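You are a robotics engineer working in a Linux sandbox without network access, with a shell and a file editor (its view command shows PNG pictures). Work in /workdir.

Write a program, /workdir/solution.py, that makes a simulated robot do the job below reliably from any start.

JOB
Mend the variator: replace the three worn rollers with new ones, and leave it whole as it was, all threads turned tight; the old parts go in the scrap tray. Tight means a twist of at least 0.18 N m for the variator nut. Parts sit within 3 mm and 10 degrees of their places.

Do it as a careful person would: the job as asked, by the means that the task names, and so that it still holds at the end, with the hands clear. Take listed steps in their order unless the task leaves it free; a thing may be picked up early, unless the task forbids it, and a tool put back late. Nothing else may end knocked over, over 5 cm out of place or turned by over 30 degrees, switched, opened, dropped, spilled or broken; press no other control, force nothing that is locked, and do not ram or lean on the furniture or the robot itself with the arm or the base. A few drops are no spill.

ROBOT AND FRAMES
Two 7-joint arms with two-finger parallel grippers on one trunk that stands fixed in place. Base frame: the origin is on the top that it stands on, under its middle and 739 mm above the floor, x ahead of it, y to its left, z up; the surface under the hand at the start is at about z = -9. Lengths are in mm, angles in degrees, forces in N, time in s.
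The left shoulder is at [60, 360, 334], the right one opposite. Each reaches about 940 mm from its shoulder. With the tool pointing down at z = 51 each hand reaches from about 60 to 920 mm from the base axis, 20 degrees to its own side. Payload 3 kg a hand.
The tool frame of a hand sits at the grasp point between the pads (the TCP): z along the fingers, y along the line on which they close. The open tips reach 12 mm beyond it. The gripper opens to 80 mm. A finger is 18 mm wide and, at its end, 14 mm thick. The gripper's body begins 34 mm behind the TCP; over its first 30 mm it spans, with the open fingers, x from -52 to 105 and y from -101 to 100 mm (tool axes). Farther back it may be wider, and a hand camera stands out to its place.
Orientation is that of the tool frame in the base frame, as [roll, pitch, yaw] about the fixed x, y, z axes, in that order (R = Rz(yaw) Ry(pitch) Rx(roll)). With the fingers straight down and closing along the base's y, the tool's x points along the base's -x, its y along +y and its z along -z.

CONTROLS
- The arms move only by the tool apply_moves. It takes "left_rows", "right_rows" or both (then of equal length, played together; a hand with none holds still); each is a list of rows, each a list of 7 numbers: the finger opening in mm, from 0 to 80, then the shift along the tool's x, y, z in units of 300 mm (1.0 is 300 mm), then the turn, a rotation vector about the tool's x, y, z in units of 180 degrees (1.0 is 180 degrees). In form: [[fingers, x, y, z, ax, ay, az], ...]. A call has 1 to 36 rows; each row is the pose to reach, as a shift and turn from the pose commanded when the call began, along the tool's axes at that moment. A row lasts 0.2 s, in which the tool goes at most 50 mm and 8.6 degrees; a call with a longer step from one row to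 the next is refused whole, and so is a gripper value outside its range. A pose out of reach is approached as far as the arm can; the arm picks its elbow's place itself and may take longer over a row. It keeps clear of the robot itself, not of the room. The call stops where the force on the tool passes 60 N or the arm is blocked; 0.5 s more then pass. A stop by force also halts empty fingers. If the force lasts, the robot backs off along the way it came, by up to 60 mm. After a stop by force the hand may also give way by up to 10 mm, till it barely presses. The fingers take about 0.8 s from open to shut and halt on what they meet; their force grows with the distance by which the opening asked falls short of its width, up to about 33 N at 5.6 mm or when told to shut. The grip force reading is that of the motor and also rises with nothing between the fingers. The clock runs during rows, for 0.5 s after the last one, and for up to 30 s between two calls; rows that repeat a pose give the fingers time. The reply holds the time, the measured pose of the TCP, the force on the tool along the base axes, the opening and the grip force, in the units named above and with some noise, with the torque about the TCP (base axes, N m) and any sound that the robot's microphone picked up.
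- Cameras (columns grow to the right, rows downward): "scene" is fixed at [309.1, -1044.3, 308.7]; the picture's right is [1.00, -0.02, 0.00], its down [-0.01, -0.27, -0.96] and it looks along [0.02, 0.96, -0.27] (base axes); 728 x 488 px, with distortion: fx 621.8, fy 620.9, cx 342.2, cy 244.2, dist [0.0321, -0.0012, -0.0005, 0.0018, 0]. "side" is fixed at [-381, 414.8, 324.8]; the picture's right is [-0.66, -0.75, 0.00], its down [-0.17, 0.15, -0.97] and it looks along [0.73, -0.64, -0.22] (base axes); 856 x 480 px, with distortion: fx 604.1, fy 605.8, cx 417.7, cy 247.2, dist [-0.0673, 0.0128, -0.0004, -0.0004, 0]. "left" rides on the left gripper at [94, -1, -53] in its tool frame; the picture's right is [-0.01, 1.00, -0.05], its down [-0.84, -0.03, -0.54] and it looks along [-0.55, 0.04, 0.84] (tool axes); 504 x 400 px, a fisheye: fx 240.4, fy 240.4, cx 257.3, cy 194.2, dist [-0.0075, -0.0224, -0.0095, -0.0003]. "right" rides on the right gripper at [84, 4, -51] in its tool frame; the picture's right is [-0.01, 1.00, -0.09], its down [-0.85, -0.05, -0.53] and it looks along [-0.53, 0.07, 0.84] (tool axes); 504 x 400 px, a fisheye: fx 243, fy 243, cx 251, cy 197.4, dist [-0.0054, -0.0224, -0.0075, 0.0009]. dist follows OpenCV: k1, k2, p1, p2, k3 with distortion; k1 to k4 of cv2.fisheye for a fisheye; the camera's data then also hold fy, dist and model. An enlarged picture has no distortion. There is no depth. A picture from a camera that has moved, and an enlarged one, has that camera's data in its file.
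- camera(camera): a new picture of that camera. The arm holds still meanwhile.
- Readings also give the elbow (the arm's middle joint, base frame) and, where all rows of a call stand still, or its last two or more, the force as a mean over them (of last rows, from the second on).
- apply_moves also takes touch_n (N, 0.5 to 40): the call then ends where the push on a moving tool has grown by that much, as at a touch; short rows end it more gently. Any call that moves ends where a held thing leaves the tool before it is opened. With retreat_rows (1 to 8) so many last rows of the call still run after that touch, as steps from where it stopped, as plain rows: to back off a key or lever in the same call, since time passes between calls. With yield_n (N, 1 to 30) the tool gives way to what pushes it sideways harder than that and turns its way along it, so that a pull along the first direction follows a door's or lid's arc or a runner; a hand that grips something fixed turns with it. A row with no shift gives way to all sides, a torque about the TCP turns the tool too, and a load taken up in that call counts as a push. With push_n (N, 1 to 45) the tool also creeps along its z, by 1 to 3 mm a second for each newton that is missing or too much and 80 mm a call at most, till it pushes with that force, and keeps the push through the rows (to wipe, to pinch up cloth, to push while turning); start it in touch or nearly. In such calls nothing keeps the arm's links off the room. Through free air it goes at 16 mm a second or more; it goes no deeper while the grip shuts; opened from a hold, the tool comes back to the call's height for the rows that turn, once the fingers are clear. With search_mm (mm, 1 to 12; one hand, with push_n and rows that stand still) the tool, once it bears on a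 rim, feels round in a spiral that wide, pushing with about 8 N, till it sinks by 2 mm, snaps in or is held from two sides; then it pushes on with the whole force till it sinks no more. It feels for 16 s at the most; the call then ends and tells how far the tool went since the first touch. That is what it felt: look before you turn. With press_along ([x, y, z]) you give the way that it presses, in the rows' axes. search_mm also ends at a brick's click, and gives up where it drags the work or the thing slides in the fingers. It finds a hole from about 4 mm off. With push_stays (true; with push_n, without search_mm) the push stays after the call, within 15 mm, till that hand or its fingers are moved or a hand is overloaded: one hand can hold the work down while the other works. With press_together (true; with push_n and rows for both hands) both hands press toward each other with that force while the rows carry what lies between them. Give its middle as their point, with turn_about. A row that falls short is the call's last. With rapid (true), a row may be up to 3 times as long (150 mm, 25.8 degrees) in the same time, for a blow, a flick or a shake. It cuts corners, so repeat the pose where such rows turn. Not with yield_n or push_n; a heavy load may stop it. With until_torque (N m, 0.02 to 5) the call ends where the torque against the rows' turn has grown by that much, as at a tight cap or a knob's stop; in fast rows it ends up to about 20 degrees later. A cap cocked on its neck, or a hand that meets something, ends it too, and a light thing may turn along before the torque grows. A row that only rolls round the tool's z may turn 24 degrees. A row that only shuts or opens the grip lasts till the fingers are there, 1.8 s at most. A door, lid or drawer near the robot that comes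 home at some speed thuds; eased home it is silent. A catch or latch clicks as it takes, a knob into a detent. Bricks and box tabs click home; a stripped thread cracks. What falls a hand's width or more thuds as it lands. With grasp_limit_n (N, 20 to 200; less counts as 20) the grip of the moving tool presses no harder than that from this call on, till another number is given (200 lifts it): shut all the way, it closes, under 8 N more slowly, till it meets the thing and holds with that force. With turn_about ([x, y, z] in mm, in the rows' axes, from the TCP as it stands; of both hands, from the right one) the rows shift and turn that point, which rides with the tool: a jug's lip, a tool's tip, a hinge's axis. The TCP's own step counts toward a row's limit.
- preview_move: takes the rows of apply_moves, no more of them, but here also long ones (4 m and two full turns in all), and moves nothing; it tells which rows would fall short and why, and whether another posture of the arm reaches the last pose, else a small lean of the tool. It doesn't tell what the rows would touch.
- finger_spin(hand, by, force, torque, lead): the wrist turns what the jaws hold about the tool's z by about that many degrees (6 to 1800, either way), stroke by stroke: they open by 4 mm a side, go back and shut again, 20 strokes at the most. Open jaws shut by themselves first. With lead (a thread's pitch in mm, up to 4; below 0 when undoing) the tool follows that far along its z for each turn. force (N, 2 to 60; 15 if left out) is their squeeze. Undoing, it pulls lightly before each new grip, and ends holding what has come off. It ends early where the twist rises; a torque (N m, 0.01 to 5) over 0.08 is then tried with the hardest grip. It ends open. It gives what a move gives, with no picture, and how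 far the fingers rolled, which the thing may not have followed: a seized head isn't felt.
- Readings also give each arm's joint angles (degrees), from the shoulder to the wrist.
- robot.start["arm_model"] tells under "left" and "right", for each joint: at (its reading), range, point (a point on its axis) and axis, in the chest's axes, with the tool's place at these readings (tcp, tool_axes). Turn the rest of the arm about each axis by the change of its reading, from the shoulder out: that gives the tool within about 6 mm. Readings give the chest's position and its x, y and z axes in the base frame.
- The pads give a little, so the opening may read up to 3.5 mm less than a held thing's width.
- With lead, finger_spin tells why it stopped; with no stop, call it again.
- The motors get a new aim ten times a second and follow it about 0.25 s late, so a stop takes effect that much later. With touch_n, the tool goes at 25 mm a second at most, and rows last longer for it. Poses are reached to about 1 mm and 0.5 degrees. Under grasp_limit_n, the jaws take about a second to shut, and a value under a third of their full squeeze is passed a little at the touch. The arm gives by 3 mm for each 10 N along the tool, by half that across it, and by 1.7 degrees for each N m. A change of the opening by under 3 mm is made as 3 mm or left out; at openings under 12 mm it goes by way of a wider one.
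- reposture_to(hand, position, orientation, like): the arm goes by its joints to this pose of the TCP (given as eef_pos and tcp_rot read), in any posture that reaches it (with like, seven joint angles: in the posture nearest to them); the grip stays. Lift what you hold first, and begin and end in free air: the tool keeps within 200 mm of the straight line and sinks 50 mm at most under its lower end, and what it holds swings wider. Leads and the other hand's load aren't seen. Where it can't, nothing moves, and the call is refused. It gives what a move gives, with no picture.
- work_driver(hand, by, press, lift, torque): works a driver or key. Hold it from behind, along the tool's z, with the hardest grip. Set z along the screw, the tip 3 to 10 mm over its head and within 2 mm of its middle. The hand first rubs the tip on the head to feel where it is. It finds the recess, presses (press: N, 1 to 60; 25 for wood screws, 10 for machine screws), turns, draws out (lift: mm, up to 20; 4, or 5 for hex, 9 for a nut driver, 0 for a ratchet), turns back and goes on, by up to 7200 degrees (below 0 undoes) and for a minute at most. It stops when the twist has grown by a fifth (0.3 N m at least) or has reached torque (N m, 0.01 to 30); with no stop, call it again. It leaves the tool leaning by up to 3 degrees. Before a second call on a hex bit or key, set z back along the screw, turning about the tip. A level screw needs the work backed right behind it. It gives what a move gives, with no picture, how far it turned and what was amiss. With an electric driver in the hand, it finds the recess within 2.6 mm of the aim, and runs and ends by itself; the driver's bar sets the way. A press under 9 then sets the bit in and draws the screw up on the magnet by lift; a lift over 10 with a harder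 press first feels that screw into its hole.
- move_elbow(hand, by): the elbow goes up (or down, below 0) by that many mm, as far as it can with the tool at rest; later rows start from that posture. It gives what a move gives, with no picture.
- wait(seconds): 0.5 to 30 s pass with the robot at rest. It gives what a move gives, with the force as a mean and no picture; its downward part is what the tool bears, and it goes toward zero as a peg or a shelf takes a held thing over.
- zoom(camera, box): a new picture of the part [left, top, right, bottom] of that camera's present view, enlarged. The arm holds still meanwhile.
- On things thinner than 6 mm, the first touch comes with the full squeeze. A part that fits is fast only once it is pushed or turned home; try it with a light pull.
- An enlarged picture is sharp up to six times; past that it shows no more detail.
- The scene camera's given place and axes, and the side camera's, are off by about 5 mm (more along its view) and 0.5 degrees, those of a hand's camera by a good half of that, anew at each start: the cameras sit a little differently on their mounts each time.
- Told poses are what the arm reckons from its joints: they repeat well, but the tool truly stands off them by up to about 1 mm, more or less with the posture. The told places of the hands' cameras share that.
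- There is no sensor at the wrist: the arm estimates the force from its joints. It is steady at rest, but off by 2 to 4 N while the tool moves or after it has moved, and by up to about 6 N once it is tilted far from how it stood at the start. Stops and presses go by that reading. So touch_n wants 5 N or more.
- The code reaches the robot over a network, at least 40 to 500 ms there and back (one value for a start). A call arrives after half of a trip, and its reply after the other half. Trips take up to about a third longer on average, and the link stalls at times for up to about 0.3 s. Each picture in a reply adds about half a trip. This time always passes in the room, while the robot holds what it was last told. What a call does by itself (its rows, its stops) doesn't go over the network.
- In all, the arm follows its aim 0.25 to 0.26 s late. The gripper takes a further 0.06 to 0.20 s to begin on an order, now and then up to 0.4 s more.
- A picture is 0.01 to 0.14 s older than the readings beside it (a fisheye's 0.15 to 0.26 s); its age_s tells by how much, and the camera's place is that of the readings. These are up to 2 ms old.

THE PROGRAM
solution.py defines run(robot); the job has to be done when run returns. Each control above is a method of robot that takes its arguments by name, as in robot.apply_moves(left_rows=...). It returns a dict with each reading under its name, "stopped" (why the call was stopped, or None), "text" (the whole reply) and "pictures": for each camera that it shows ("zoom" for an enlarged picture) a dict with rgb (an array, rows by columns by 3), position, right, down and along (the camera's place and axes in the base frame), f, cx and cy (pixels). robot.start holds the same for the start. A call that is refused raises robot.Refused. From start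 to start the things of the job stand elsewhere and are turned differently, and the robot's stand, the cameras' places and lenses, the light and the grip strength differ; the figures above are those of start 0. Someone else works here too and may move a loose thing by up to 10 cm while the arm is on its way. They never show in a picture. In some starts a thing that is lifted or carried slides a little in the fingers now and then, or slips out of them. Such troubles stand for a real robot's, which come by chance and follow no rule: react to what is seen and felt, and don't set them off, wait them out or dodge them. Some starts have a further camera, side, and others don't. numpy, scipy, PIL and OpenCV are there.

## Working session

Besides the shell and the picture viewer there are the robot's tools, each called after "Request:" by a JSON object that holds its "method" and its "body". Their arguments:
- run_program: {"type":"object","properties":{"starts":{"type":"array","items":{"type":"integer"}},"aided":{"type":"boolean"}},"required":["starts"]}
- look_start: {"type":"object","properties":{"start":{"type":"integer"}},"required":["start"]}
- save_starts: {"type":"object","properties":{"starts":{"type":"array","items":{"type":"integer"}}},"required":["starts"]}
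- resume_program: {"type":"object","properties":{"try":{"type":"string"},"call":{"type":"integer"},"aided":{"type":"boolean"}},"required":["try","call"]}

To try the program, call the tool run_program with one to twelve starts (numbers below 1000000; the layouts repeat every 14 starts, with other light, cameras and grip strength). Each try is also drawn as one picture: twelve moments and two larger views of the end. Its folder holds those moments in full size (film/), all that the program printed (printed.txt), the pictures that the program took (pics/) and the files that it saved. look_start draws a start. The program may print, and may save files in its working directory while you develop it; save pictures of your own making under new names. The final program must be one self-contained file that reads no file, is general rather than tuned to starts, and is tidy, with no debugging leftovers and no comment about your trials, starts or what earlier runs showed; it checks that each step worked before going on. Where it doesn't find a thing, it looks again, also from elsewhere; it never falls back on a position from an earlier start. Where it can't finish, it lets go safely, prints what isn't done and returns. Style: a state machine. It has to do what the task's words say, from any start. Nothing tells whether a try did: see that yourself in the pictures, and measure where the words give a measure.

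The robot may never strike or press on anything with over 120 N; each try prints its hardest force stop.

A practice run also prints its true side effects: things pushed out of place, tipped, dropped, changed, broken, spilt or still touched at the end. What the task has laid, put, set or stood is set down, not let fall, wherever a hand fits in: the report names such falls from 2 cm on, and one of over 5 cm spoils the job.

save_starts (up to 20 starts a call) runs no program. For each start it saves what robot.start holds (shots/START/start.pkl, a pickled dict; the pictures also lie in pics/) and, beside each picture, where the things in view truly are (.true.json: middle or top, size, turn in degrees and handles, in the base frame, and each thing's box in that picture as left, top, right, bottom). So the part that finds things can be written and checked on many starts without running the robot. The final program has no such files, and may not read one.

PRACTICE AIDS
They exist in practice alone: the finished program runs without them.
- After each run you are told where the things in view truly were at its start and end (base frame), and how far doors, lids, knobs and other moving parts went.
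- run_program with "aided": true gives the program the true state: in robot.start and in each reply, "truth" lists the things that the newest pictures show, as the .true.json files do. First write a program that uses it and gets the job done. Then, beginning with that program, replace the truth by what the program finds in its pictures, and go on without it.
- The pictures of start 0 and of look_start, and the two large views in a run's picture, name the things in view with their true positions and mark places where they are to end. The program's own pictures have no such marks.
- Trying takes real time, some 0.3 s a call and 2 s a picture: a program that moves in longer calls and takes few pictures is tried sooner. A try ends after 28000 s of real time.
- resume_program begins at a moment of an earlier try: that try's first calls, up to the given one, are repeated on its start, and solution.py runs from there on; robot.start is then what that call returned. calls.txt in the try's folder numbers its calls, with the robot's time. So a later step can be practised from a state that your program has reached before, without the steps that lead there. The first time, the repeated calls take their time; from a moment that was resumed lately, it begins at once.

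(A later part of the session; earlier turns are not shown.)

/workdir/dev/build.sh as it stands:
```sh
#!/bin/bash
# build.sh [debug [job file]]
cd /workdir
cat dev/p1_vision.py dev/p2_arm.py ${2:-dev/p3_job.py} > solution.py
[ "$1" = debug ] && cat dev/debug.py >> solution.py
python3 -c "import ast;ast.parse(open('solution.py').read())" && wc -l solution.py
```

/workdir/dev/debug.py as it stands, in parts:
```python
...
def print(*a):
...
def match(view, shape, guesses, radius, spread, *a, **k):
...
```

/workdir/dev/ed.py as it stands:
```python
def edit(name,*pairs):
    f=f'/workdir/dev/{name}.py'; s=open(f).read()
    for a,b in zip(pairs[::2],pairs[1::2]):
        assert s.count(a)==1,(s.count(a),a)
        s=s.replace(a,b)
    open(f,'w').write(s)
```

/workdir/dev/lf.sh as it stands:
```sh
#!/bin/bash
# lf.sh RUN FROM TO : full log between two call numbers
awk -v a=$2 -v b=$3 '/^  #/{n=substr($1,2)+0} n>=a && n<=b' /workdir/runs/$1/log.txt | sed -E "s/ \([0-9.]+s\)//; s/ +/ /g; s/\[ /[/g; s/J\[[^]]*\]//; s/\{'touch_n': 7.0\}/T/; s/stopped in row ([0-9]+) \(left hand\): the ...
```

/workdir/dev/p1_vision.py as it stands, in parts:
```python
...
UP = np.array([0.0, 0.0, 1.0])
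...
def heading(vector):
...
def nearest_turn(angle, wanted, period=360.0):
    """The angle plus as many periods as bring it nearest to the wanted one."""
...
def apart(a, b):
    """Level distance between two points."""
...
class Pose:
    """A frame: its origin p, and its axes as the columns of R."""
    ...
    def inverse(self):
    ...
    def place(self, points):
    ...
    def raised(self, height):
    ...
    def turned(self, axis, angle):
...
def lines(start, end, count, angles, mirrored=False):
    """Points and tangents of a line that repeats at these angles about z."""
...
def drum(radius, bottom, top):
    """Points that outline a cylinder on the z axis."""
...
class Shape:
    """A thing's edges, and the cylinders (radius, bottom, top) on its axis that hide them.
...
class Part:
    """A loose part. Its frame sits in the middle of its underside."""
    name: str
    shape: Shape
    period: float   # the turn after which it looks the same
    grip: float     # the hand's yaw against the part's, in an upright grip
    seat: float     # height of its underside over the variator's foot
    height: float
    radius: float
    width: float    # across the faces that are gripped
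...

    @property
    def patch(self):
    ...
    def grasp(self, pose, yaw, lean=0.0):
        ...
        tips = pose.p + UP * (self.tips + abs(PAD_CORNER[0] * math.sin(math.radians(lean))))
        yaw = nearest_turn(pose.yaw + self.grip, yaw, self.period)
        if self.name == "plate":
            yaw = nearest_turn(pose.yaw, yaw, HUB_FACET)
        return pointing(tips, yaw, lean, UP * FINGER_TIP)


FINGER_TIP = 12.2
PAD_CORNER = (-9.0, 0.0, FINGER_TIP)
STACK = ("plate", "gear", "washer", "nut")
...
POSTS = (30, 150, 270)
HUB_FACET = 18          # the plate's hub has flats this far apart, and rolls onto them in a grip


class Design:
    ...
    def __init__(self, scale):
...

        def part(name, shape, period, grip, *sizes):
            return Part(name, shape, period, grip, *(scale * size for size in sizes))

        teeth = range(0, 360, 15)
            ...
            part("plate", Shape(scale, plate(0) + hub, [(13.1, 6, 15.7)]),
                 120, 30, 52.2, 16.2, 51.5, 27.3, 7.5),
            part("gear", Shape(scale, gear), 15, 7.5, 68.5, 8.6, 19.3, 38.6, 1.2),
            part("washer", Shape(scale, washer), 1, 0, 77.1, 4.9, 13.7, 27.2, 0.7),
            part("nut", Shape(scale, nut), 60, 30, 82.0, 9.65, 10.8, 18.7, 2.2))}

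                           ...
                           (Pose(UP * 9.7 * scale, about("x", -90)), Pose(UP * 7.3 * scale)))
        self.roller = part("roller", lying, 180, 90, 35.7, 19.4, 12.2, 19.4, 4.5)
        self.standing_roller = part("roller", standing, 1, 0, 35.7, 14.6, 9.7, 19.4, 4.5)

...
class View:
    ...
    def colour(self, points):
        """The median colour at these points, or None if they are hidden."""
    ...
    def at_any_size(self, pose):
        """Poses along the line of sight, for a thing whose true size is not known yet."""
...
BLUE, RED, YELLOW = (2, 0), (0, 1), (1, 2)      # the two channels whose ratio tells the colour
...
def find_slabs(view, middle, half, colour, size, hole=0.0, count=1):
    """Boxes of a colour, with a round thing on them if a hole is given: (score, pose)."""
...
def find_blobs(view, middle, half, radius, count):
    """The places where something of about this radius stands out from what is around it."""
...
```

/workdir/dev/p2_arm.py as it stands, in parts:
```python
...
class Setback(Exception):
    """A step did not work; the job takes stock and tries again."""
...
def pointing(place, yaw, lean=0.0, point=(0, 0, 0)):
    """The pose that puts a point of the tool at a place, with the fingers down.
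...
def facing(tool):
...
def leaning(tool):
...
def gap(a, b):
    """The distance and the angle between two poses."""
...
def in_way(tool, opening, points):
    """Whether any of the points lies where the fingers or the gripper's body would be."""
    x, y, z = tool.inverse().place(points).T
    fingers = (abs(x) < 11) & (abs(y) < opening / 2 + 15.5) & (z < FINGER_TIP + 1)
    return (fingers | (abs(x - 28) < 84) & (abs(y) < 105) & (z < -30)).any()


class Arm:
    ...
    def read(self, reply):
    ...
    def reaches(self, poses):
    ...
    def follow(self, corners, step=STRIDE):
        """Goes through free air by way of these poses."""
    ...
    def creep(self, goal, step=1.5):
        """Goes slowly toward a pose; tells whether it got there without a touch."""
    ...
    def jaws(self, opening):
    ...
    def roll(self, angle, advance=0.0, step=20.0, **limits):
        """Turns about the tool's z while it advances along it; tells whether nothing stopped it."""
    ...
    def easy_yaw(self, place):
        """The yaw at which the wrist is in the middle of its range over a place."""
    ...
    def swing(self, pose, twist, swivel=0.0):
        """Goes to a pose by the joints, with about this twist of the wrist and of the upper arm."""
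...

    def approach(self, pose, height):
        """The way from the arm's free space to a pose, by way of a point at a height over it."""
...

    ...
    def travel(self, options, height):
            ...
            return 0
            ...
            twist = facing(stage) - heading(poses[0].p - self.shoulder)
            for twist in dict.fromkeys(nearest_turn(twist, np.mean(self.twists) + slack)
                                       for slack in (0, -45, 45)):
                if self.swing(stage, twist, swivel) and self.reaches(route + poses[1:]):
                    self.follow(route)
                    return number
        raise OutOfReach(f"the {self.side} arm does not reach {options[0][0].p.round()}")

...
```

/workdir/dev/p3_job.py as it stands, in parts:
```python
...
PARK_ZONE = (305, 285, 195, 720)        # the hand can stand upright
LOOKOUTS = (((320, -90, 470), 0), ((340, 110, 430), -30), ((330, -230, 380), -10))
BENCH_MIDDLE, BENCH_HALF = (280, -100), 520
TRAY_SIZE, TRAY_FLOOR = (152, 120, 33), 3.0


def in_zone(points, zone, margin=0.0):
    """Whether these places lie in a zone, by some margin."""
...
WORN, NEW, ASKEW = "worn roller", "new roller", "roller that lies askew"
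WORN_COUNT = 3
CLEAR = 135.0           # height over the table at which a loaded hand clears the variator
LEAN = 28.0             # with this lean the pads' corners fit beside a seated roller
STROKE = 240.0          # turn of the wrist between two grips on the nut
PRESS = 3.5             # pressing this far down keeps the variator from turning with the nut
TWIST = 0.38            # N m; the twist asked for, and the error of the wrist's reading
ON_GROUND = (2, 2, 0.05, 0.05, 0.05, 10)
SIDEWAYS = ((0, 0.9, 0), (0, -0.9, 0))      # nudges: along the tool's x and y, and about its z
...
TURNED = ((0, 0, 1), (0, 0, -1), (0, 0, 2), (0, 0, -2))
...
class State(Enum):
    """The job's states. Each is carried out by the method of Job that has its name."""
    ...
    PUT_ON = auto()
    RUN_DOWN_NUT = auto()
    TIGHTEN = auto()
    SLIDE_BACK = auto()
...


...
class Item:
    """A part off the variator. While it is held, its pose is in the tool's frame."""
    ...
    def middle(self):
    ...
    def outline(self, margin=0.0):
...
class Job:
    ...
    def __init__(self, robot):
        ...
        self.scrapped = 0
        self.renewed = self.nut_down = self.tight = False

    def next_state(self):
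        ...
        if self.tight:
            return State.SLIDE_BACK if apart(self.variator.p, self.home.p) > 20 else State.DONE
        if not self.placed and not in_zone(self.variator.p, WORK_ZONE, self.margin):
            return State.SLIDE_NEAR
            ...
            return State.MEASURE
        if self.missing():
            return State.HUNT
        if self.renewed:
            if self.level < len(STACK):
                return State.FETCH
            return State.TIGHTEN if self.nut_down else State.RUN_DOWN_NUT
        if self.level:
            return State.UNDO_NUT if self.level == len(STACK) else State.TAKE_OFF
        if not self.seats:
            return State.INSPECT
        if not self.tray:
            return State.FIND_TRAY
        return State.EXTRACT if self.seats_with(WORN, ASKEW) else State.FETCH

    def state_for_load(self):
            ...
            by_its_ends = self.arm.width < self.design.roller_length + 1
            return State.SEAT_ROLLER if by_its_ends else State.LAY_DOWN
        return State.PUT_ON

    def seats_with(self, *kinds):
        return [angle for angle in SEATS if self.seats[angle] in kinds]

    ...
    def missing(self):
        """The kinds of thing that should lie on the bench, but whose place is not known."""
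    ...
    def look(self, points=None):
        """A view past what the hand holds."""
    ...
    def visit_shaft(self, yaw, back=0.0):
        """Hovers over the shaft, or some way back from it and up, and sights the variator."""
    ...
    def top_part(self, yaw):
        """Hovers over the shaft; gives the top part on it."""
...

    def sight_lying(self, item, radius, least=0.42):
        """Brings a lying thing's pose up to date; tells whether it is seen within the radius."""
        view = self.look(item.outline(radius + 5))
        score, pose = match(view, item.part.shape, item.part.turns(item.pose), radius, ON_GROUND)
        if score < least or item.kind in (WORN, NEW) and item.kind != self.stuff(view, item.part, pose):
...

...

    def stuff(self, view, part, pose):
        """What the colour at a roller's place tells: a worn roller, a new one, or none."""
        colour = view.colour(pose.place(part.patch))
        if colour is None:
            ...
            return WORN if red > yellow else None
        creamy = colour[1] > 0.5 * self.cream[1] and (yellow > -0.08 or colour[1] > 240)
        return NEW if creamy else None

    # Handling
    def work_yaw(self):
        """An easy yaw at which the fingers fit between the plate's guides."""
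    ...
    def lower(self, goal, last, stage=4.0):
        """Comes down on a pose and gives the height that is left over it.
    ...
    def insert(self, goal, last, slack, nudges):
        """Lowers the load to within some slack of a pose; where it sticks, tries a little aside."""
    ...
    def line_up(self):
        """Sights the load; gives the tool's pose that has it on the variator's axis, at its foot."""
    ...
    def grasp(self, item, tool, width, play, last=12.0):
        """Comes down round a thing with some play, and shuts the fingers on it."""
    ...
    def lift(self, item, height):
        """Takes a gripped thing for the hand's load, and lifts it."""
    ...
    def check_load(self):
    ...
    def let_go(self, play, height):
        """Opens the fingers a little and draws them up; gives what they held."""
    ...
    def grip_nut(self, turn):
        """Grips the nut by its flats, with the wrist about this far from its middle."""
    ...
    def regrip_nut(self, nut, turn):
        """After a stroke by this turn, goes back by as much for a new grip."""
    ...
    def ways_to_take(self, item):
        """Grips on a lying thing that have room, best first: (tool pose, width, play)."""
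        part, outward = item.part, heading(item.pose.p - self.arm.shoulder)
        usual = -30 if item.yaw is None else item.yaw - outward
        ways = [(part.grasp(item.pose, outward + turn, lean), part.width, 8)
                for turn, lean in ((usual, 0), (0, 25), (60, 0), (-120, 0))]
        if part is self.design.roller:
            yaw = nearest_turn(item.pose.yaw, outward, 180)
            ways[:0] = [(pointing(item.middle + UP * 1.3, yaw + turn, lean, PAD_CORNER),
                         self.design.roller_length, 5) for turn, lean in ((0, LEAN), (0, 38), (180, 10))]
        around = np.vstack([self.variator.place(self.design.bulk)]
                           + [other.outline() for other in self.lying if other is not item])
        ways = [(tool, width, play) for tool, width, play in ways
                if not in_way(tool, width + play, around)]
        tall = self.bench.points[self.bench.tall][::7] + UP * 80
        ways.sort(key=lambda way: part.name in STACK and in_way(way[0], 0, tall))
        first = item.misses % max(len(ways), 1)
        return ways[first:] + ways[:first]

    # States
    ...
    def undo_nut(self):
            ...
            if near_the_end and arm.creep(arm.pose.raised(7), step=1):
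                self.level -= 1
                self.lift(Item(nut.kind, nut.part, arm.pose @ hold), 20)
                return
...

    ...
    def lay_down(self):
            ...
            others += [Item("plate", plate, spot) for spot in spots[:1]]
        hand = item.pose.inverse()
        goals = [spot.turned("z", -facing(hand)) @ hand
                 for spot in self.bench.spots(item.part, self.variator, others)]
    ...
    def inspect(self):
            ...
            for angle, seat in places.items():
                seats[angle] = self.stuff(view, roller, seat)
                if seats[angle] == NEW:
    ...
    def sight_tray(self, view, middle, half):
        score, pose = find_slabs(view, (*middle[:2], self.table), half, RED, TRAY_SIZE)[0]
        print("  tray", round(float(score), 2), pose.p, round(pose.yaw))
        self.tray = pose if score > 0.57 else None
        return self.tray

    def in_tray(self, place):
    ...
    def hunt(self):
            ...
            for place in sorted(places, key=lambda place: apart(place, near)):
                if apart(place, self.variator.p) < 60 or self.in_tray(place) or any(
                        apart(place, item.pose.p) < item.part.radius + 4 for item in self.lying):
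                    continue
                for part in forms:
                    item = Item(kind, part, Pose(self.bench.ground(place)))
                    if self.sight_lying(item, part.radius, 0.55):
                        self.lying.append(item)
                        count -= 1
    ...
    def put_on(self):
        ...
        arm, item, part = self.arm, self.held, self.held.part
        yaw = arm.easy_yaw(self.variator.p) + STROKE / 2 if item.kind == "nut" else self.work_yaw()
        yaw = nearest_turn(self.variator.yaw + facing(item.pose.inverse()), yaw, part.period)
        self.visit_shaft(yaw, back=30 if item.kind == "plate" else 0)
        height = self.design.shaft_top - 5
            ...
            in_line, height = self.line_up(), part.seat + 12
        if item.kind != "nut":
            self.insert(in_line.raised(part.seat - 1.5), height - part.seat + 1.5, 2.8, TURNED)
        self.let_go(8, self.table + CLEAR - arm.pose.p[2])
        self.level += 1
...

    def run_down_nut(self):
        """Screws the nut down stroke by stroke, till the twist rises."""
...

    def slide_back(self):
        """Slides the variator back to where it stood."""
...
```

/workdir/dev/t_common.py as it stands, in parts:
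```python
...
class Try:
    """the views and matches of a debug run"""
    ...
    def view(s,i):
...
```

View /tmp/m.jpg

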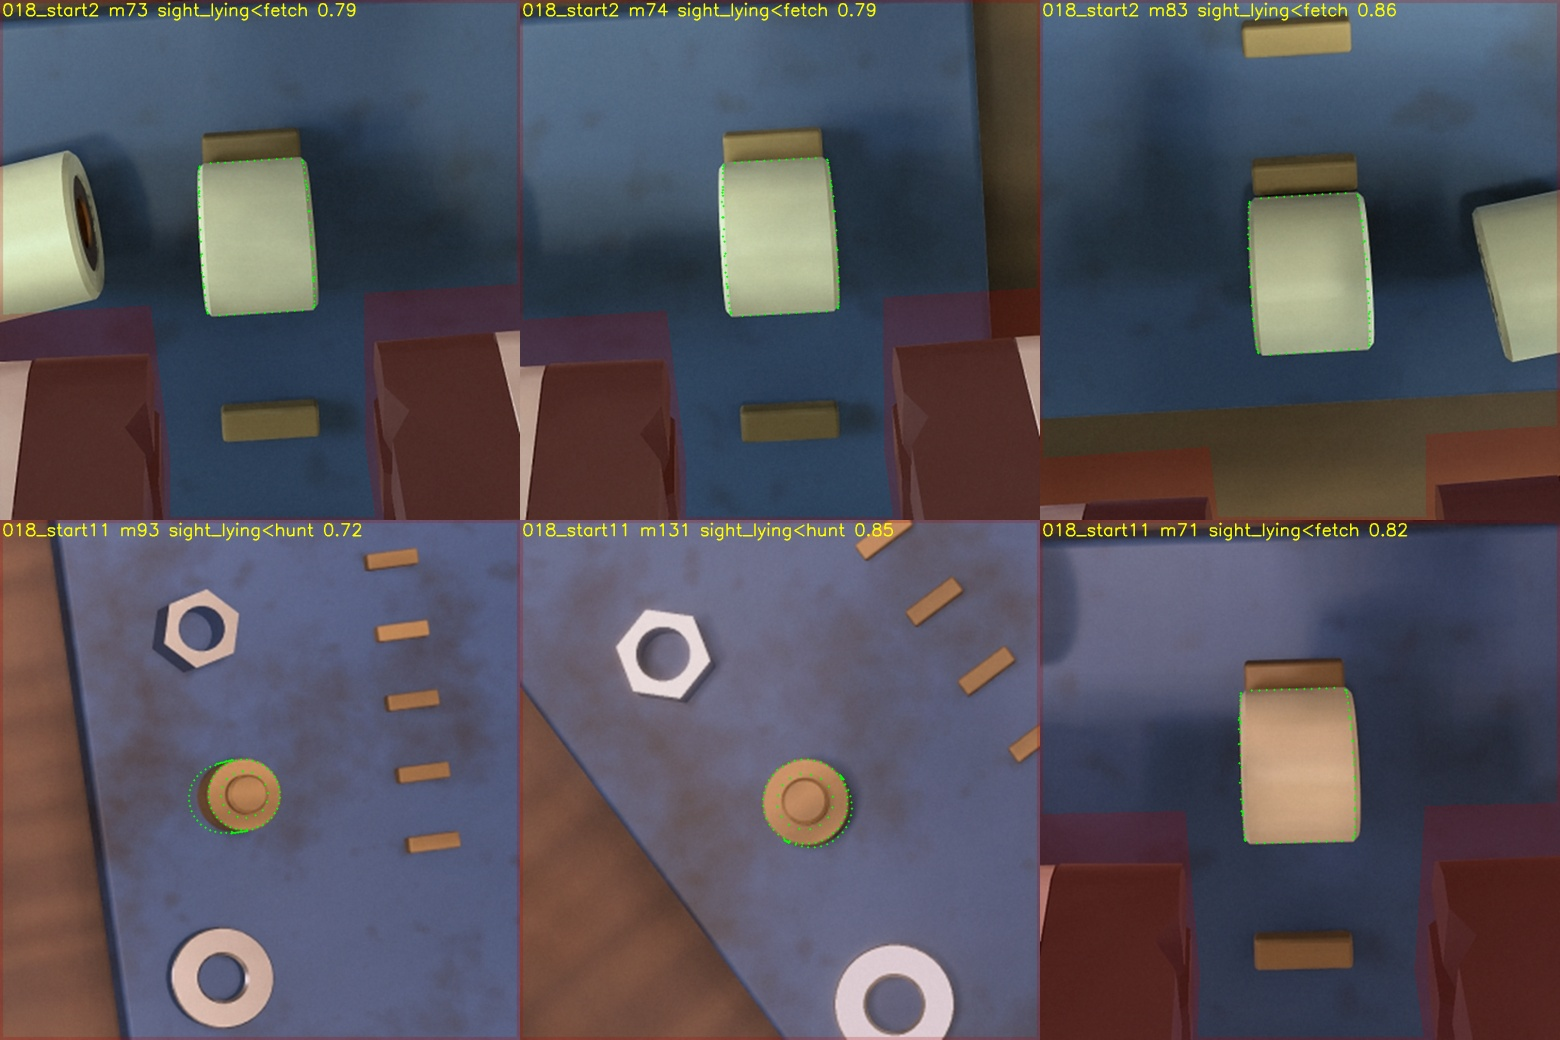

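```bash
cd /workdir && dev/lf.sh 018_start2 235 262 | grep -E "lying|stuff|^[A-Z]" | cut -c1-100 | head -16; python3 - <<'E'
import sys; sys.path.insert(0,'/workdir/dev')
from t_common import *
T=Try('018_start2')
i=[i for i,v in enumerate(T.views) if v['picture'].get('model')=='fisheye' and 230<v['call']<260][-1]
v=T.view(i)
print(i,[t['centre'] for t in T.views[i]['truth'] if t['name']=='cream roller' and t['centre'][2]<25])
print(np.array(find_blobs(v,(*BENCH_MIDDLE,5),BENCH_HALF,12,24))[:,:2].round().astype(int).tolist())
E
```

```text
 #241 v34 m35 lying<hunt 0.38 at [323.9 -22.2 1.7] off [-0.4 -1.4 -0. ] yaw -63.6 tilt 0.0
 #242 v35 m36 lying<hunt 0.79 at [325.3 -21.5 1.7] off [1. -0.7 -0. ] yaw -1.2 tilt 0.0
 stuff [142.7 128.1 83.7] 0.13 0.2
 #243 v36 m37 lying<hunt 0.30 at [384.9 88.3 1.7] off [4.7 -7.6 -0. ] yaw 64.3 tilt 0.0
 #244 v37 m38 lying<hunt 0.37 at [374.9 97.2 1.7] off [-5.4 1.4 0. ] yaw -6.8 tilt 0.0
 #245 v38 m39 lying<hunt 0.85 at [250.6 37.2 1.7] off [3.3 -0.3 0. ] yaw 17.5 tilt 0.0
 stuff [208.6 231. 203. ] -0.07 -0.08
 #246 v39 m40 lying<hunt 0.54 at [249.9 39.3 1.7] off [2.5 1.7 0. ] yaw 1.4 tilt 0.0
 #247 v40 m41 lying<hunt 0.82 at [249.1 66. 1.7] off [1.7 -4.2 0. ] yaw 6.9 tilt 0.0
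 stuff [233.1 254.7 226. ] -0.06 -0.09
 #248 v41 m42 lying<hunt 0.87 at [243.6 112.4 1.7] off [0.9 -4.4 0. ] yaw 7.1 tilt 0.0
 stuff [220. 242.9 208.9] -0.07 -0.06
 #249 v42 m43 lying<hunt 0.25 at [414.8 144.7 1.7] off [-0.4 -2.4 -0. ] yaw 7.9 tilt 0.0
 #250 v43 m44 lying<hunt 0.12 at [417. 145.1 1.7] off [1.8 -2. -0. ] yaw 0.0 tilt 0.0
 #251 v44 m45 lying<hunt 0.50 at [378.7 -111.3 -6.8] off [0.8 2.7 -0. ] yaw 41.8 tilt 0.0
 #252 v45 m46 lying<hunt 0.30 at [379.2 -109.4 -6.8] off [1.3 4.6 0. ] yaw 0.2 tilt 0.0
33 [[247.0, 66.0, 10.0], [249.0, 37.0, 10.0], [242.0, 112.0, 10.0]]
[[318, -93], [378, 97], [554, -184], [246, 70], [246, 39], [378, -114], [527, 61], [618, -244], [614, -136], [242, 118], [179, 421], [-104, -407], [371, -30], [287, -191], [54, 20], [64, -275], [393, -160], [333, -575], [604, 109], [414, 145], [429, -580], [436, 327], [323, -210], [366, -479]]
```

```bash
cd /workdir && dev/lf.sh 018_start12 458 490 | grep -vE "preview|stuff" | cut -c1-150 | sed -E 's/ t[0-9.]+//'; dev/lf.sh 021_start12 0 12 | cut -c1-140
```

```text
 #458 l repos0 [299.6 -89.9 190. ] y32.6 l0.1 w16.8 F[-1.8 0.5 0.1] Mz0.14  
 #460 a4 [281. -90. 133.1] y33.1 l0.1 w16.8 F[-1.2 0.7 0.9] Mz0.17  
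 #461 v70 m86 variator<visit_shaft 0.78 at [280.1 -89.9 -1.2] off [-0.6 -0. 0.4] yaw -116.9 tilt 0.2
 #462 v71 m87 load<line_up 0.96 at [280.7 -90.1 118.7] off [-0.3 -0.6 -0.1] yaw 3.1 tilt 0.6
 #463 a3 [280.8 -89.6 114.5] y33.6 l-0.5 w16.8 F[-0.4 0.1 0.7] Mz0.27  
 #464 a3 [280.8 -89.7 110.8] y33.1 l-0.6 w16.8 F[-0.5 -0.5 0.6] Mz0.15  T 
 #465 a3 [279.9 -89.6 107.6] y32.6 l-0.3 w16.8 F[-0.6 0.1 1. ] Mz0.18  T 
 #466 a3 [280.1 -89.9 103.2] y33.1 l-0.8 w16.8 F[-0.7 0.5 1.2] Mz0.04  T 
 #467 a3 [280. -89.6 101.7] y33.1 l-0.8 w16.8 F[-1.8 1.5 2. ] Mz0.08  T STOP3
 #468 a2 [279. -90.9 107.1] y33.0 l-0.3 w16.8 F[-0.7 2.1 1.3] Mz0.16  
 #469 a3 [279.7 -90.5 102.4] y33.1 l-0.3 w16.8 F[-0.7 2.1 1.7] Mz0.12  T STOP3
 #470 a2 [282.1 -88.1 107.9] y33.1 l-0.5 w16.8 F[0. 1.7 1.3] Mz0.08  
 #471 a3 [281.1 -89.1 102.6] y32.9 l-0.5 w16.8 F[1. -2.6 -2. ] Mz0.23  T STOP3
 #472 a2 [279.8 -88. 108.4] y33.4 l-0.7 w16.8 F[-0.5 0.7 -0.8] Mz0.06  
 #473 a4 [279.8 -89.3 104.3] y32.9 l-0.2 w16.8 F[-0.2 -0.6 -0.4] Mz0.0  T 
 #474 a3 [280. -89.3 102.9] y33.0 l-0.3 w16.8 F[-0.5 0.6 0.5] Mz0.13  T STOP3
 #475 a2 [281.1 -90.3 108.1] y33.5 l-0.7 w16.8 F[-0.2 1.3 -0.2] Mz0.15  
 #476 a3 [280.8 -91. 103.6] y32.9 l-0.3 w16.8 F[-0.2 2.3 0.9] Mz0.14  T 
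 #477 a3 [280.4 -90.7 102.8] y32.9 l-0.3 w16.8 F[-0.4 1.8 1.3] Mz0.06  T STOP3
PUT_ON: the nut does not go into its place
RECOVER
 #478 a2 [280.4 -90.7 102.8] y32.9 l-0.3 w16.8 F[0. 1.5 1.6] Mz0.06  
 #479 a7 [280.9 -91.3 133.9] y32.9 l-0.7 w16.8 F[-0.9 0.9 0.3] Mz-0.01  
PUT_ON
 #481 a5 [280.5 -89.8 133.5] y32.9 l-0.3 w16.8 F[-1.2 0.3 0.4] Mz0.09  
 #482 v72 m88 variator<visit_shaft 0.78 at [283.3 -88.3 -1.5] off [3. 1.4 0.2] yaw -116.4 tilt 0.3
 #483 v73 m89 load<line_up 0.92 at [281. -89.2 119. ] off [0.7 0.6 -0.1] yaw 2.9 tilt 1.8
 #484 a3 [282.1 -89.1 114.1] y33.8 l-1.7 w16.8 F[-1.6 0.4 -0.5] Mz0.1  
 #485 a3 [281.9 -89.2 110.4] y33.7 l-2.1 w16.8 F[-1.8 0.3 -0.7] Mz0.25  T 
 #486 a3 [283.2 -88.9 107.7] y33.8 l-2.1 w16.8 F[-1.3 -0.1 -0.5] Mz0.17  T 
 #487 a3 [280.4 -89.3 102.7] y33.3 l-1.7 w16.8 F[-0.4 0. -3.4] Mz0.2  T stopped in row 3 (left hand): the force on the tool passed its limit at
 #488 a2 [281.6 -90.6 108.7] y33.8 l-2.1 w16.8 F[-0.6 0.7 -0.5] Mz0.05  
 #489 a4 [281.1 -89.8 103.9] y33.3 l-2.1 w16.8 F[-0.2 0.2 0. ] Mz0.17  T 
 #490 a3 [281.1 -89.6 102.5] y33.4 l-2.1 w16.4 F[-0.8 0.2 -0.3] Mz0.14  T STOP3
 #1 a12 t661.0 [281.2 -89.7 101. ] y153.0 l0.4 w16.8 F[2.7 1.7 4. ] Mz0.06  
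 #2 a7 t662.5 [281.1 -89.6 101.1] y152.9 l0.4 w16.8 F[0.3 0.3 1.6] Mz0.03  T STOP4
LIFTS False
 #3 a2 t663.6 [281.1 -89.6 101. ] y153.4 l0.4 w26.5 F[-0.3 0. 1.1] Mz0.17  
 #4 a6 t665.4 [299.3 -89.7 189.8] y153.4 l0.4 w26.5 F[-1. 0.6 0. ] Mz0.04  
 #5 l repos0 t671.1 [299.8 -89.8 190.1] y11.1 l0.0 w26.5 F[0. -0.9 0.6] Mz0.26  
 #7 a5 t672.7 [280.4 -89.4 133.1] y11.0 l0.0 w26.5 F[-1. 0.8 0.7] Mz0.12  
 #8 v0 m0 variator<visit_shaft 0.65 at [279.9 -89.2 -1.8] off [-0.4 0.5 -0.1] yaw -117.0 tilt 0.4
 #9 v1 m1 on_shaft<top_part 0.96 at [281. -89. 85.1] off [1.1 0.2 3.1] yaw -116.7 tilt 0.0
 on shaft nut 10.22
 #10 a2 t674.1 [280.5 -89.4 133.2] y11.0 l0.0 w26.5 F[-1. 1.1 0.7] Mz0.11  
 #11 a4 t675.4 [280. -89.9 112.8] y33.5 l-0.0 w26.5 F[-1.6 1.3 1.1] Mz0.16  
 #12 a3 t676.6 [279.8 -88.7 108.2] y33.0 l0.0 w26.5 F[-1.2 1.5 1.5] Mz0.11  T 
```

```bash
cd /workdir && cat > /tmp/e.py <<'E'
import sys; sys.path.insert(0,'/workdir/dev')
from ed import edit
edit('p1_vision',
'''    period: float   # the turn after which it looks the same
    grip: float     # the hand's yaw against the part's, in an upright grip
''','''    period: float   # the turn after which it looks the same
    grip: float     # the hand's yaw against the part's, in a grip on two flats
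    facet: float    # the turn from one flat to the next
''',
'''        yaw = nearest_turn(pose.yaw + self.grip, yaw, self.period)
        if self.name == "plate":
            yaw = nearest_turn(pose.yaw, yaw, HUB_FACET)
        return pointing(tips, yaw, lean, UP * FINGER_TIP)
''','''        yaw = nearest_turn(pose.yaw + self.grip, yaw, self.facet)
        return pointing(tips, yaw, lean, UP * FINGER_TIP)
''',
'''HUB_FACET = 18          # the plate's hub has flats this far apart, and rolls onto them in a grip
''','''TRAY_SIZE, TRAY_FLOOR = (152, 120, 33), 3.0
TRAY_RIM = Shape(1.0, [lines((76, -48, 33), (76, 48, 33), 20, (0, 180)),
                       lines((60, -64, 33), (60, 64, 33), 26, (90, 270))])
''',
'''        def part(name, shape, period, grip, *sizes):
            return Part(name, shape, period, grip, *(scale * size for size in sizes))
''','''        def part(name, shape, angles, *sizes):
            return Part(name, shape, *angles, *(scale * size for size in sizes))
''',
'120, 30, 52.2,','(120, 0, 18), 52.2,',
'gear), 15, 7.5, 68.5','gear), (15, 7.5, 15), 68.5',
'washer), 1, 0, 77.1','washer), (1, 0, 1), 77.1',
'nut), 60, 30, 82.0','nut), (60, 30, 60), 82.0',
'lying, 180, 90, 35.7','lying, (180, 90, 180), 35.7',
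'standing, 1, 0, 35.7','standing, (1, 0, 1), 35.7',
)
edit('p2_arm',
'''    """Whether any of the points lies where the fingers or the gripper's body would be."""
    x, y, z = tool.inverse().place(points).T
    fingers = (abs(x) < 11) & (abs(y) < opening / 2 + 15.5) & (z < FINGER_TIP + 1)
    return (fingers | (abs(x - 28) < 84) & (abs(y) < 105) & (z < -30)).any()
''','''    """How many of the points lie where the fingers or the gripper's body would be."""
    x, y, z = tool.inverse().place(points).T
    fingers = (abs(x) < 11) & (abs(y) < opening / 2 + 15.5) & (z < FINGER_TIP)
    return np.count_nonzero(fingers | (abs(x - 28) < 84) & (abs(y) < 105) & (z < -30))
''',
'''    def approach(self, pose, height):''','''    def unwind(self):
        """Takes an easy posture at the place where the hand is."""
        return self.swing(pointing(self.pose.p, self.easy_yaw(self.pose.p)), np.mean(self.twists))

    def approach(self, pose, height):''',
'''            for twist in dict.fromkeys(nearest_turn(twist, np.mean(self.twists) + slack)
                                       for slack in (0, -45, 45)):
                if self.swing(stage, twist, swivel) and self.reaches(route + poses[1:]):
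                    self.follow(route)
                    return number
''','''            twists = [nearest_turn(twist, np.mean(self.twists) + slack) for slack in (0, -45, 45)]
            for twist, lean in dict.fromkeys(itertools.product(twists, (round(leaning(stage)), 0))):
                posture = pointing(stage.p, facing(stage), lean), twist, swivel
                staged = self.swing(*posture) or self.unwind() and self.swing(*posture)
                if staged and self.reaches(route + poses[1:]):
                    self.follow(route)
                    return number
''')
edit('p3_job',
'''TRAY_SIZE, TRAY_FLOOR = (152, 120, 33), 3.0
''','',
'''TWIST = 0.38            # N m; the twist asked for, and the error of the wrist's reading
''','''TWIST = 0.3             # N m; the twist asked for, and the error of the wrist's reading
''',
'''    RUN_DOWN_NUT = auto()
''','''    START_NUT = auto()
    RUN_DOWN_NUT = auto()
''',
'''        self.renewed = self.nut_down = self.tight = False
''','''        self.renewed = self.nut_down = self.jammed = self.tight = False
''',
'''            return State.SLIDE_BACK if apart(self.variator.p, self.home.p) > 20 else State.DONE
''','''            return State.SLIDE_BACK if max(gap(self.variator, self.home)) > 20 else State.DONE
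''',
'''        if self.missing():
            return State.HUNT
        if self.renewed:
            if self.level < len(STACK):
                return State.FETCH
            return State.TIGHTEN if self.nut_down else State.RUN_DOWN_NUT
        if self.level:
            return State.UNDO_NUT if self.level == len(STACK) else State.TAKE_OFF
        if not self.seats:
            return State.INSPECT
        if not self.tray:
            return State.FIND_TRAY
''','''        if not self.tray and self.scrapped < WORN_COUNT:
            return State.FIND_TRAY
        if self.missing():
            return State.HUNT
        if self.renewed and not self.jammed:
            if self.level < len(STACK):
                return State.FETCH
            return State.TIGHTEN if self.nut_down else State.RUN_DOWN_NUT
        if self.level:
            return State.UNDO_NUT if self.level == len(STACK) else State.TAKE_OFF
        if not self.seats:
            return State.INSPECT
''',
'''            return State.SEAT_ROLLER if by_its_ends else State.LAY_DOWN
        return State.PUT_ON
''','''            return State.SEAT_ROLLER if by_its_ends else State.LAY_DOWN
        if abs(leaning(self.held.pose.inverse())) > 10:
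            return State.LAY_DOWN
        return State.START_NUT if self.held.kind == "nut" else State.PUT_ON
''',
'''    def sight_lying(self, item, radius, least=0.42):
        """Brings a lying thing's pose up to date; tells whether it is seen within the radius."""
        view = self.look(item.outline(radius + 5))
''','''    def sight_lying(self, item, radius, least=0.42, view=None):
        """Brings a lying thing's pose up to date; tells whether it is seen within the radius."""
        view = view or self.look(item.outline(radius + 5))
''',
'''    def stuff(self, view, part, pose):
        """What the colour at a roller's place tells: a worn roller, a new one, or none."""
''','''    def stuff(self, view, part, pose, pallor=0.25):
        """What the colour at a roller's place tells: a worn roller, a new one, or none."""
''',
'''        creamy = colour[1] > 0.5 * self.cream[1] and (yellow > -0.08 or colour[1] > 240)
        return NEW if creamy else None
''','''        if part is self.design.standing_roller:
            bore = view.colour(pose.place(drum(2, part.height, part.height)))
            if bore is None or bore[1] > 0.7 * colour[1]:
                return None
        creamy = colour[1] > 0.5 * self.cream[1] and (yellow > -pallor or colour[1] > 240)
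        return NEW if creamy else None
''',
'''self.stuff(view, roller, seat)''','''self.stuff(view, roller, seat, 0.08)''',
'''        part, outward = item.part, heading(item.pose.p - self.arm.shoulder)
        usual = -30 if item.yaw is None else item.yaw - outward
        ways = [(part.grasp(item.pose, outward + turn, lean), part.width, 8)
                for turn, lean in ((usual, 0), (0, 25), (60, 0), (-120, 0))]
        if part is self.design.roller:
            yaw = nearest_turn(item.pose.yaw, outward, 180)
            ways[:0] = [(pointing(item.middle + UP * 1.3, yaw + turn, lean, PAD_CORNER),
                         self.design.roller_length, 5) for turn, lean in ((0, LEAN), (0, 38), (180, 10))]
        around = np.vstack([self.variator.place(self.design.bulk)]
                           + [other.outline() for other in self.lying if other is not item])
        ways = [(tool, width, play) for tool, width, play in ways
                if not in_way(tool, width + play, around)]
        tall = self.bench.points[self.bench.tall][::7] + UP * 80
        ways.sort(key=lambda way: part.name in STACK and in_way(way[0], 0, tall))
        first = item.misses % max(len(ways), 1)
        return ways[first:] + ways[:first]
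''','''        design, part, outward = self.design, item.part, heading(item.pose.p - self.arm.shoulder)
        usual = outward - 30 if item.yaw is None else item.yaw
        leans = (-TIP_BACK,) if item.kind == NEW and part is design.standing_roller else ()
        rated = [(100 + abs(turn) + 200 * rank, part.grasp(item.pose, usual + turn, lean), part.width, 8)
                 for rank, lean in enumerate((*leans, 0, 25, 38)) for turn in range(-180, 180, 15)]
        if part is design.roller:
            yaw = nearest_turn(item.pose.yaw, outward, 180)
            rated += [(turn / 2 + abs(lean - LEAN), pointing(item.middle + UP * 1.3, yaw + turn, lean, PAD_CORNER),
                       design.roller_length, 5) for turn in (0, 180) for lean in (LEAN, 38, 10)]
        around = np.vstack([self.variator.place(design.bulk),
                            self.variator.place(design.variator[self.level].points),
                            self.bench.board.place(design.board_edges.points),
                            *([self.tray.place(TRAY_RIM.points)] if self.tray else []),
                            *(other.outline() for other in self.lying if other is not item)])
        tall = self.bench.points[::4, ::4][self.bench.tall[::4, ::4]] + UP * 80

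        def cost(way):
            wrist = way[1].place(-200 * UP)
            return way[0] + 500 * (not in_zone(wrist, PARK_ZONE, -10)) + 10 * in_way(way[1], 0, tall)

        ways = []
        for _, tool, width, play in sorted(rated, key=cost):
            alike = any(gap(tool, way[0])[1] < (40 if width == part.width else 5) for way in ways)
            if len(ways) < 5 and not alike and not in_way(tool, width + play, around):
                ways.append((tool, width, play))
        first = item.misses % max(len(ways), 1)
        return ways[first:] + ways[:first]
''',
'''        hand = item.pose.inverse()
        goals = [''','''        if item.part is self.design.standing_roller and leaning(item.pose.inverse()) < -5:
            tipped = pointing(UP * self.design.roller.radius, 90, TIP_OVER, item.middle)
            item.part, item.pose = self.design.roller, tipped.inverse()
        hand = item.pose.inverse()
        goals = [''',
'''STROKE = 240.0 ''','''TIP_BACK, TIP_OVER = 22.0, 43.0     # from one of these leans to the other, a roller is laid flat
STROKE = 240.0 ''',
'''        score, pose = find_slabs(view, (*middle[:2], self.table), half, RED, TRAY_SIZE)[0]
        print("  tray", round(float(score), 2), pose.p, round(pose.yaw))
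        self.tray = pose if score > 0.57 else None
        return self.tray
''','''        """Brings the tray's pose up to date, by its colour and its rim."""
        self.tray = None
        for score, pose in find_slabs(view, (*middle[:2], self.table), half, RED, TRAY_SIZE, count=2):
            guesses = [guess.turned("z", turn) for guess in view.at_any_size(pose) for turn in (0, -2, 2)]
            if score + match(view, TRAY_RIM, guesses, 14, (3, 3, 10, 1, 1, 3), cell=0.8)[0] > 1.28:
                self.tray = pose
                break
        return self.tray
''',
'''                if apart(place, self.variator.p) < 60 or self.in_tray(place) or any(
                        apart(place, item.pose.p) < item.part.radius + 4 for item in self.lying):
                    continue
                for part in forms:
                    item = Item(kind, part, Pose(self.bench.ground(place)))
                    if self.sight_lying(item, part.radius, 0.55):
''','''                known = any(apart(place, item.pose.p) < item.part.radius + 4 for item in self.lying)
                if (known or apart(place, self.variator.p) < 60 or self.in_tray(place)
                        or not in_zone(place, REACH_ZONE)):
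                    continue
                ground = Pose(self.bench.ground(place))
                view = self.look(forms[0].outline(ground, forms[0].radius + 5))
                for part in forms:
                    item = Item(kind, part, ground)
                    if self.sight_lying(item, part.radius, 0.55, view):
''',
'''LOOKOUTS = (''','''REACH_ZONE = (100, 120, 70, 885)        # the hand can get there somehow
LOOKOUTS = (''',
'''        yaw = arm.easy_yaw(self.variator.p) + STROKE / 2 if item.kind == "nut" else self.work_yaw()
        yaw = nearest_turn(self.variator.yaw + facing(item.pose.inverse()), yaw, part.period)
''','''        yaw = nearest_turn(self.variator.yaw + facing(item.pose.inverse()), self.work_yaw(), part.period)
''',
'''        if item.kind != "nut":
            self.insert(in_line.raised(part.seat - 1.5), height - part.seat + 1.5, 2.8, TURNED)
''','''        self.insert(in_line.raised(part.seat - 1.5), height - part.seat + 1.5, 2.8, TURNED)
''',
'''                self.level -= 1
                self.lift(Item(nut.kind''','''                self.level, self.jammed = self.level - 1, False
                self.lift(Item(nut.kind''',
)
s=open('/workdir/dev/p3_job.py').read()
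a=s.index('    def run_down_nut(self):'); b=s.index('    def slide_back(self):')
s=s[:a]+'''    def start_nut(self):
        """Sets the held nut on the shaft, and turns it till it withstands a light pull."""
        arm, nut = self.arm, self.held
        yaw = nearest_turn(self.variator.yaw + facing(nut.pose.inverse()),
                           arm.easy_yaw(self.variator.p) + STROKE / 2, nut.part.period)
        self.visit_shaft(yaw)
        on_shaft = self.lower(self.line_up().raised(self.design.shaft_top - 5), 18) < 6.5
        self.check_load()
        nut.misses += 1
        if not on_shaft:
            raise Setback("the nut does not go onto the shaft")
        arm.roll(STROKE, 1 + self.design.pitch * STROKE / 360)
        if arm.creep(arm.pose.raised(7), step=1):
            raise Setback("the nut's thread does not take")
        self.let_go(8, self.table + CLEAR - arm.pose.p[2])
        self.level, self.nut_down = self.level + 1, False

    def run_down_nut(self):
        """Screws the nut down stroke by stroke, till it is just short of the washer."""
        nut = self.grip_nut(STROKE / 2)
        turn = 360 * (nut.pose.p[2] - self.table - nut.part.seat - 0.5) / self.design.pitch
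        strokes = math.ceil(turn / STROKE)
        for left in reversed(range(strokes)):
            stroke = turn / strokes
            if not self.arm.roll(stroke, self.design.pitch * stroke / 360, until_torque=TWIST) or not left:
                break
            self.regrip_nut(nut, stroke)
        self.arm.jaws(nut.part.width + 8.5)
        self.nut_down = True

    def tighten(self):
        """Presses the variator on the table by its nut, and turns the nut slowly till it is tight.

        It is tight when the wrist reads the twist, or when its flats force the jaws apart.
        """
        arm, torques, stiff = self.arm, [], False
        nut = self.grip_nut(STROKE / 2)
        arm.roll(0.1, PRESS)
        width = arm.width
        for turn in [0.5] * 5 + [6] * int(STROKE / 6):
            arm.roll(turn, self.design.pitch * turn / 360, step=3)
            torques.append(arm.torque)
            twist = np.mean(torques[-5:]) - np.median(torques[:-5]) if len(torques) > 9 else 0
            stiff = twist > TWIST or arm.width > width + 1
            if stiff:
                break
        arm.roll(0.1, -PRESS)
        arm.jaws(nut.part.width + 8.5)
        self.nut_down = self.top_part(facing(arm.pose)).pose.p[2] < self.table + nut.part.seat + 1.2
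        self.tight, self.jammed = stiff and self.nut_down, stiff and not self.nut_down
        if not self.tight:
            raise Setback("the nut jams" if self.jammed else "the nut is not tight yet")

'''+s[b:]
open('/workdir/dev/p3_job.py','w').write(s)
E
python3 /tmp/e.py && dev/build.sh debug
```

```text
1722 solution.py
```

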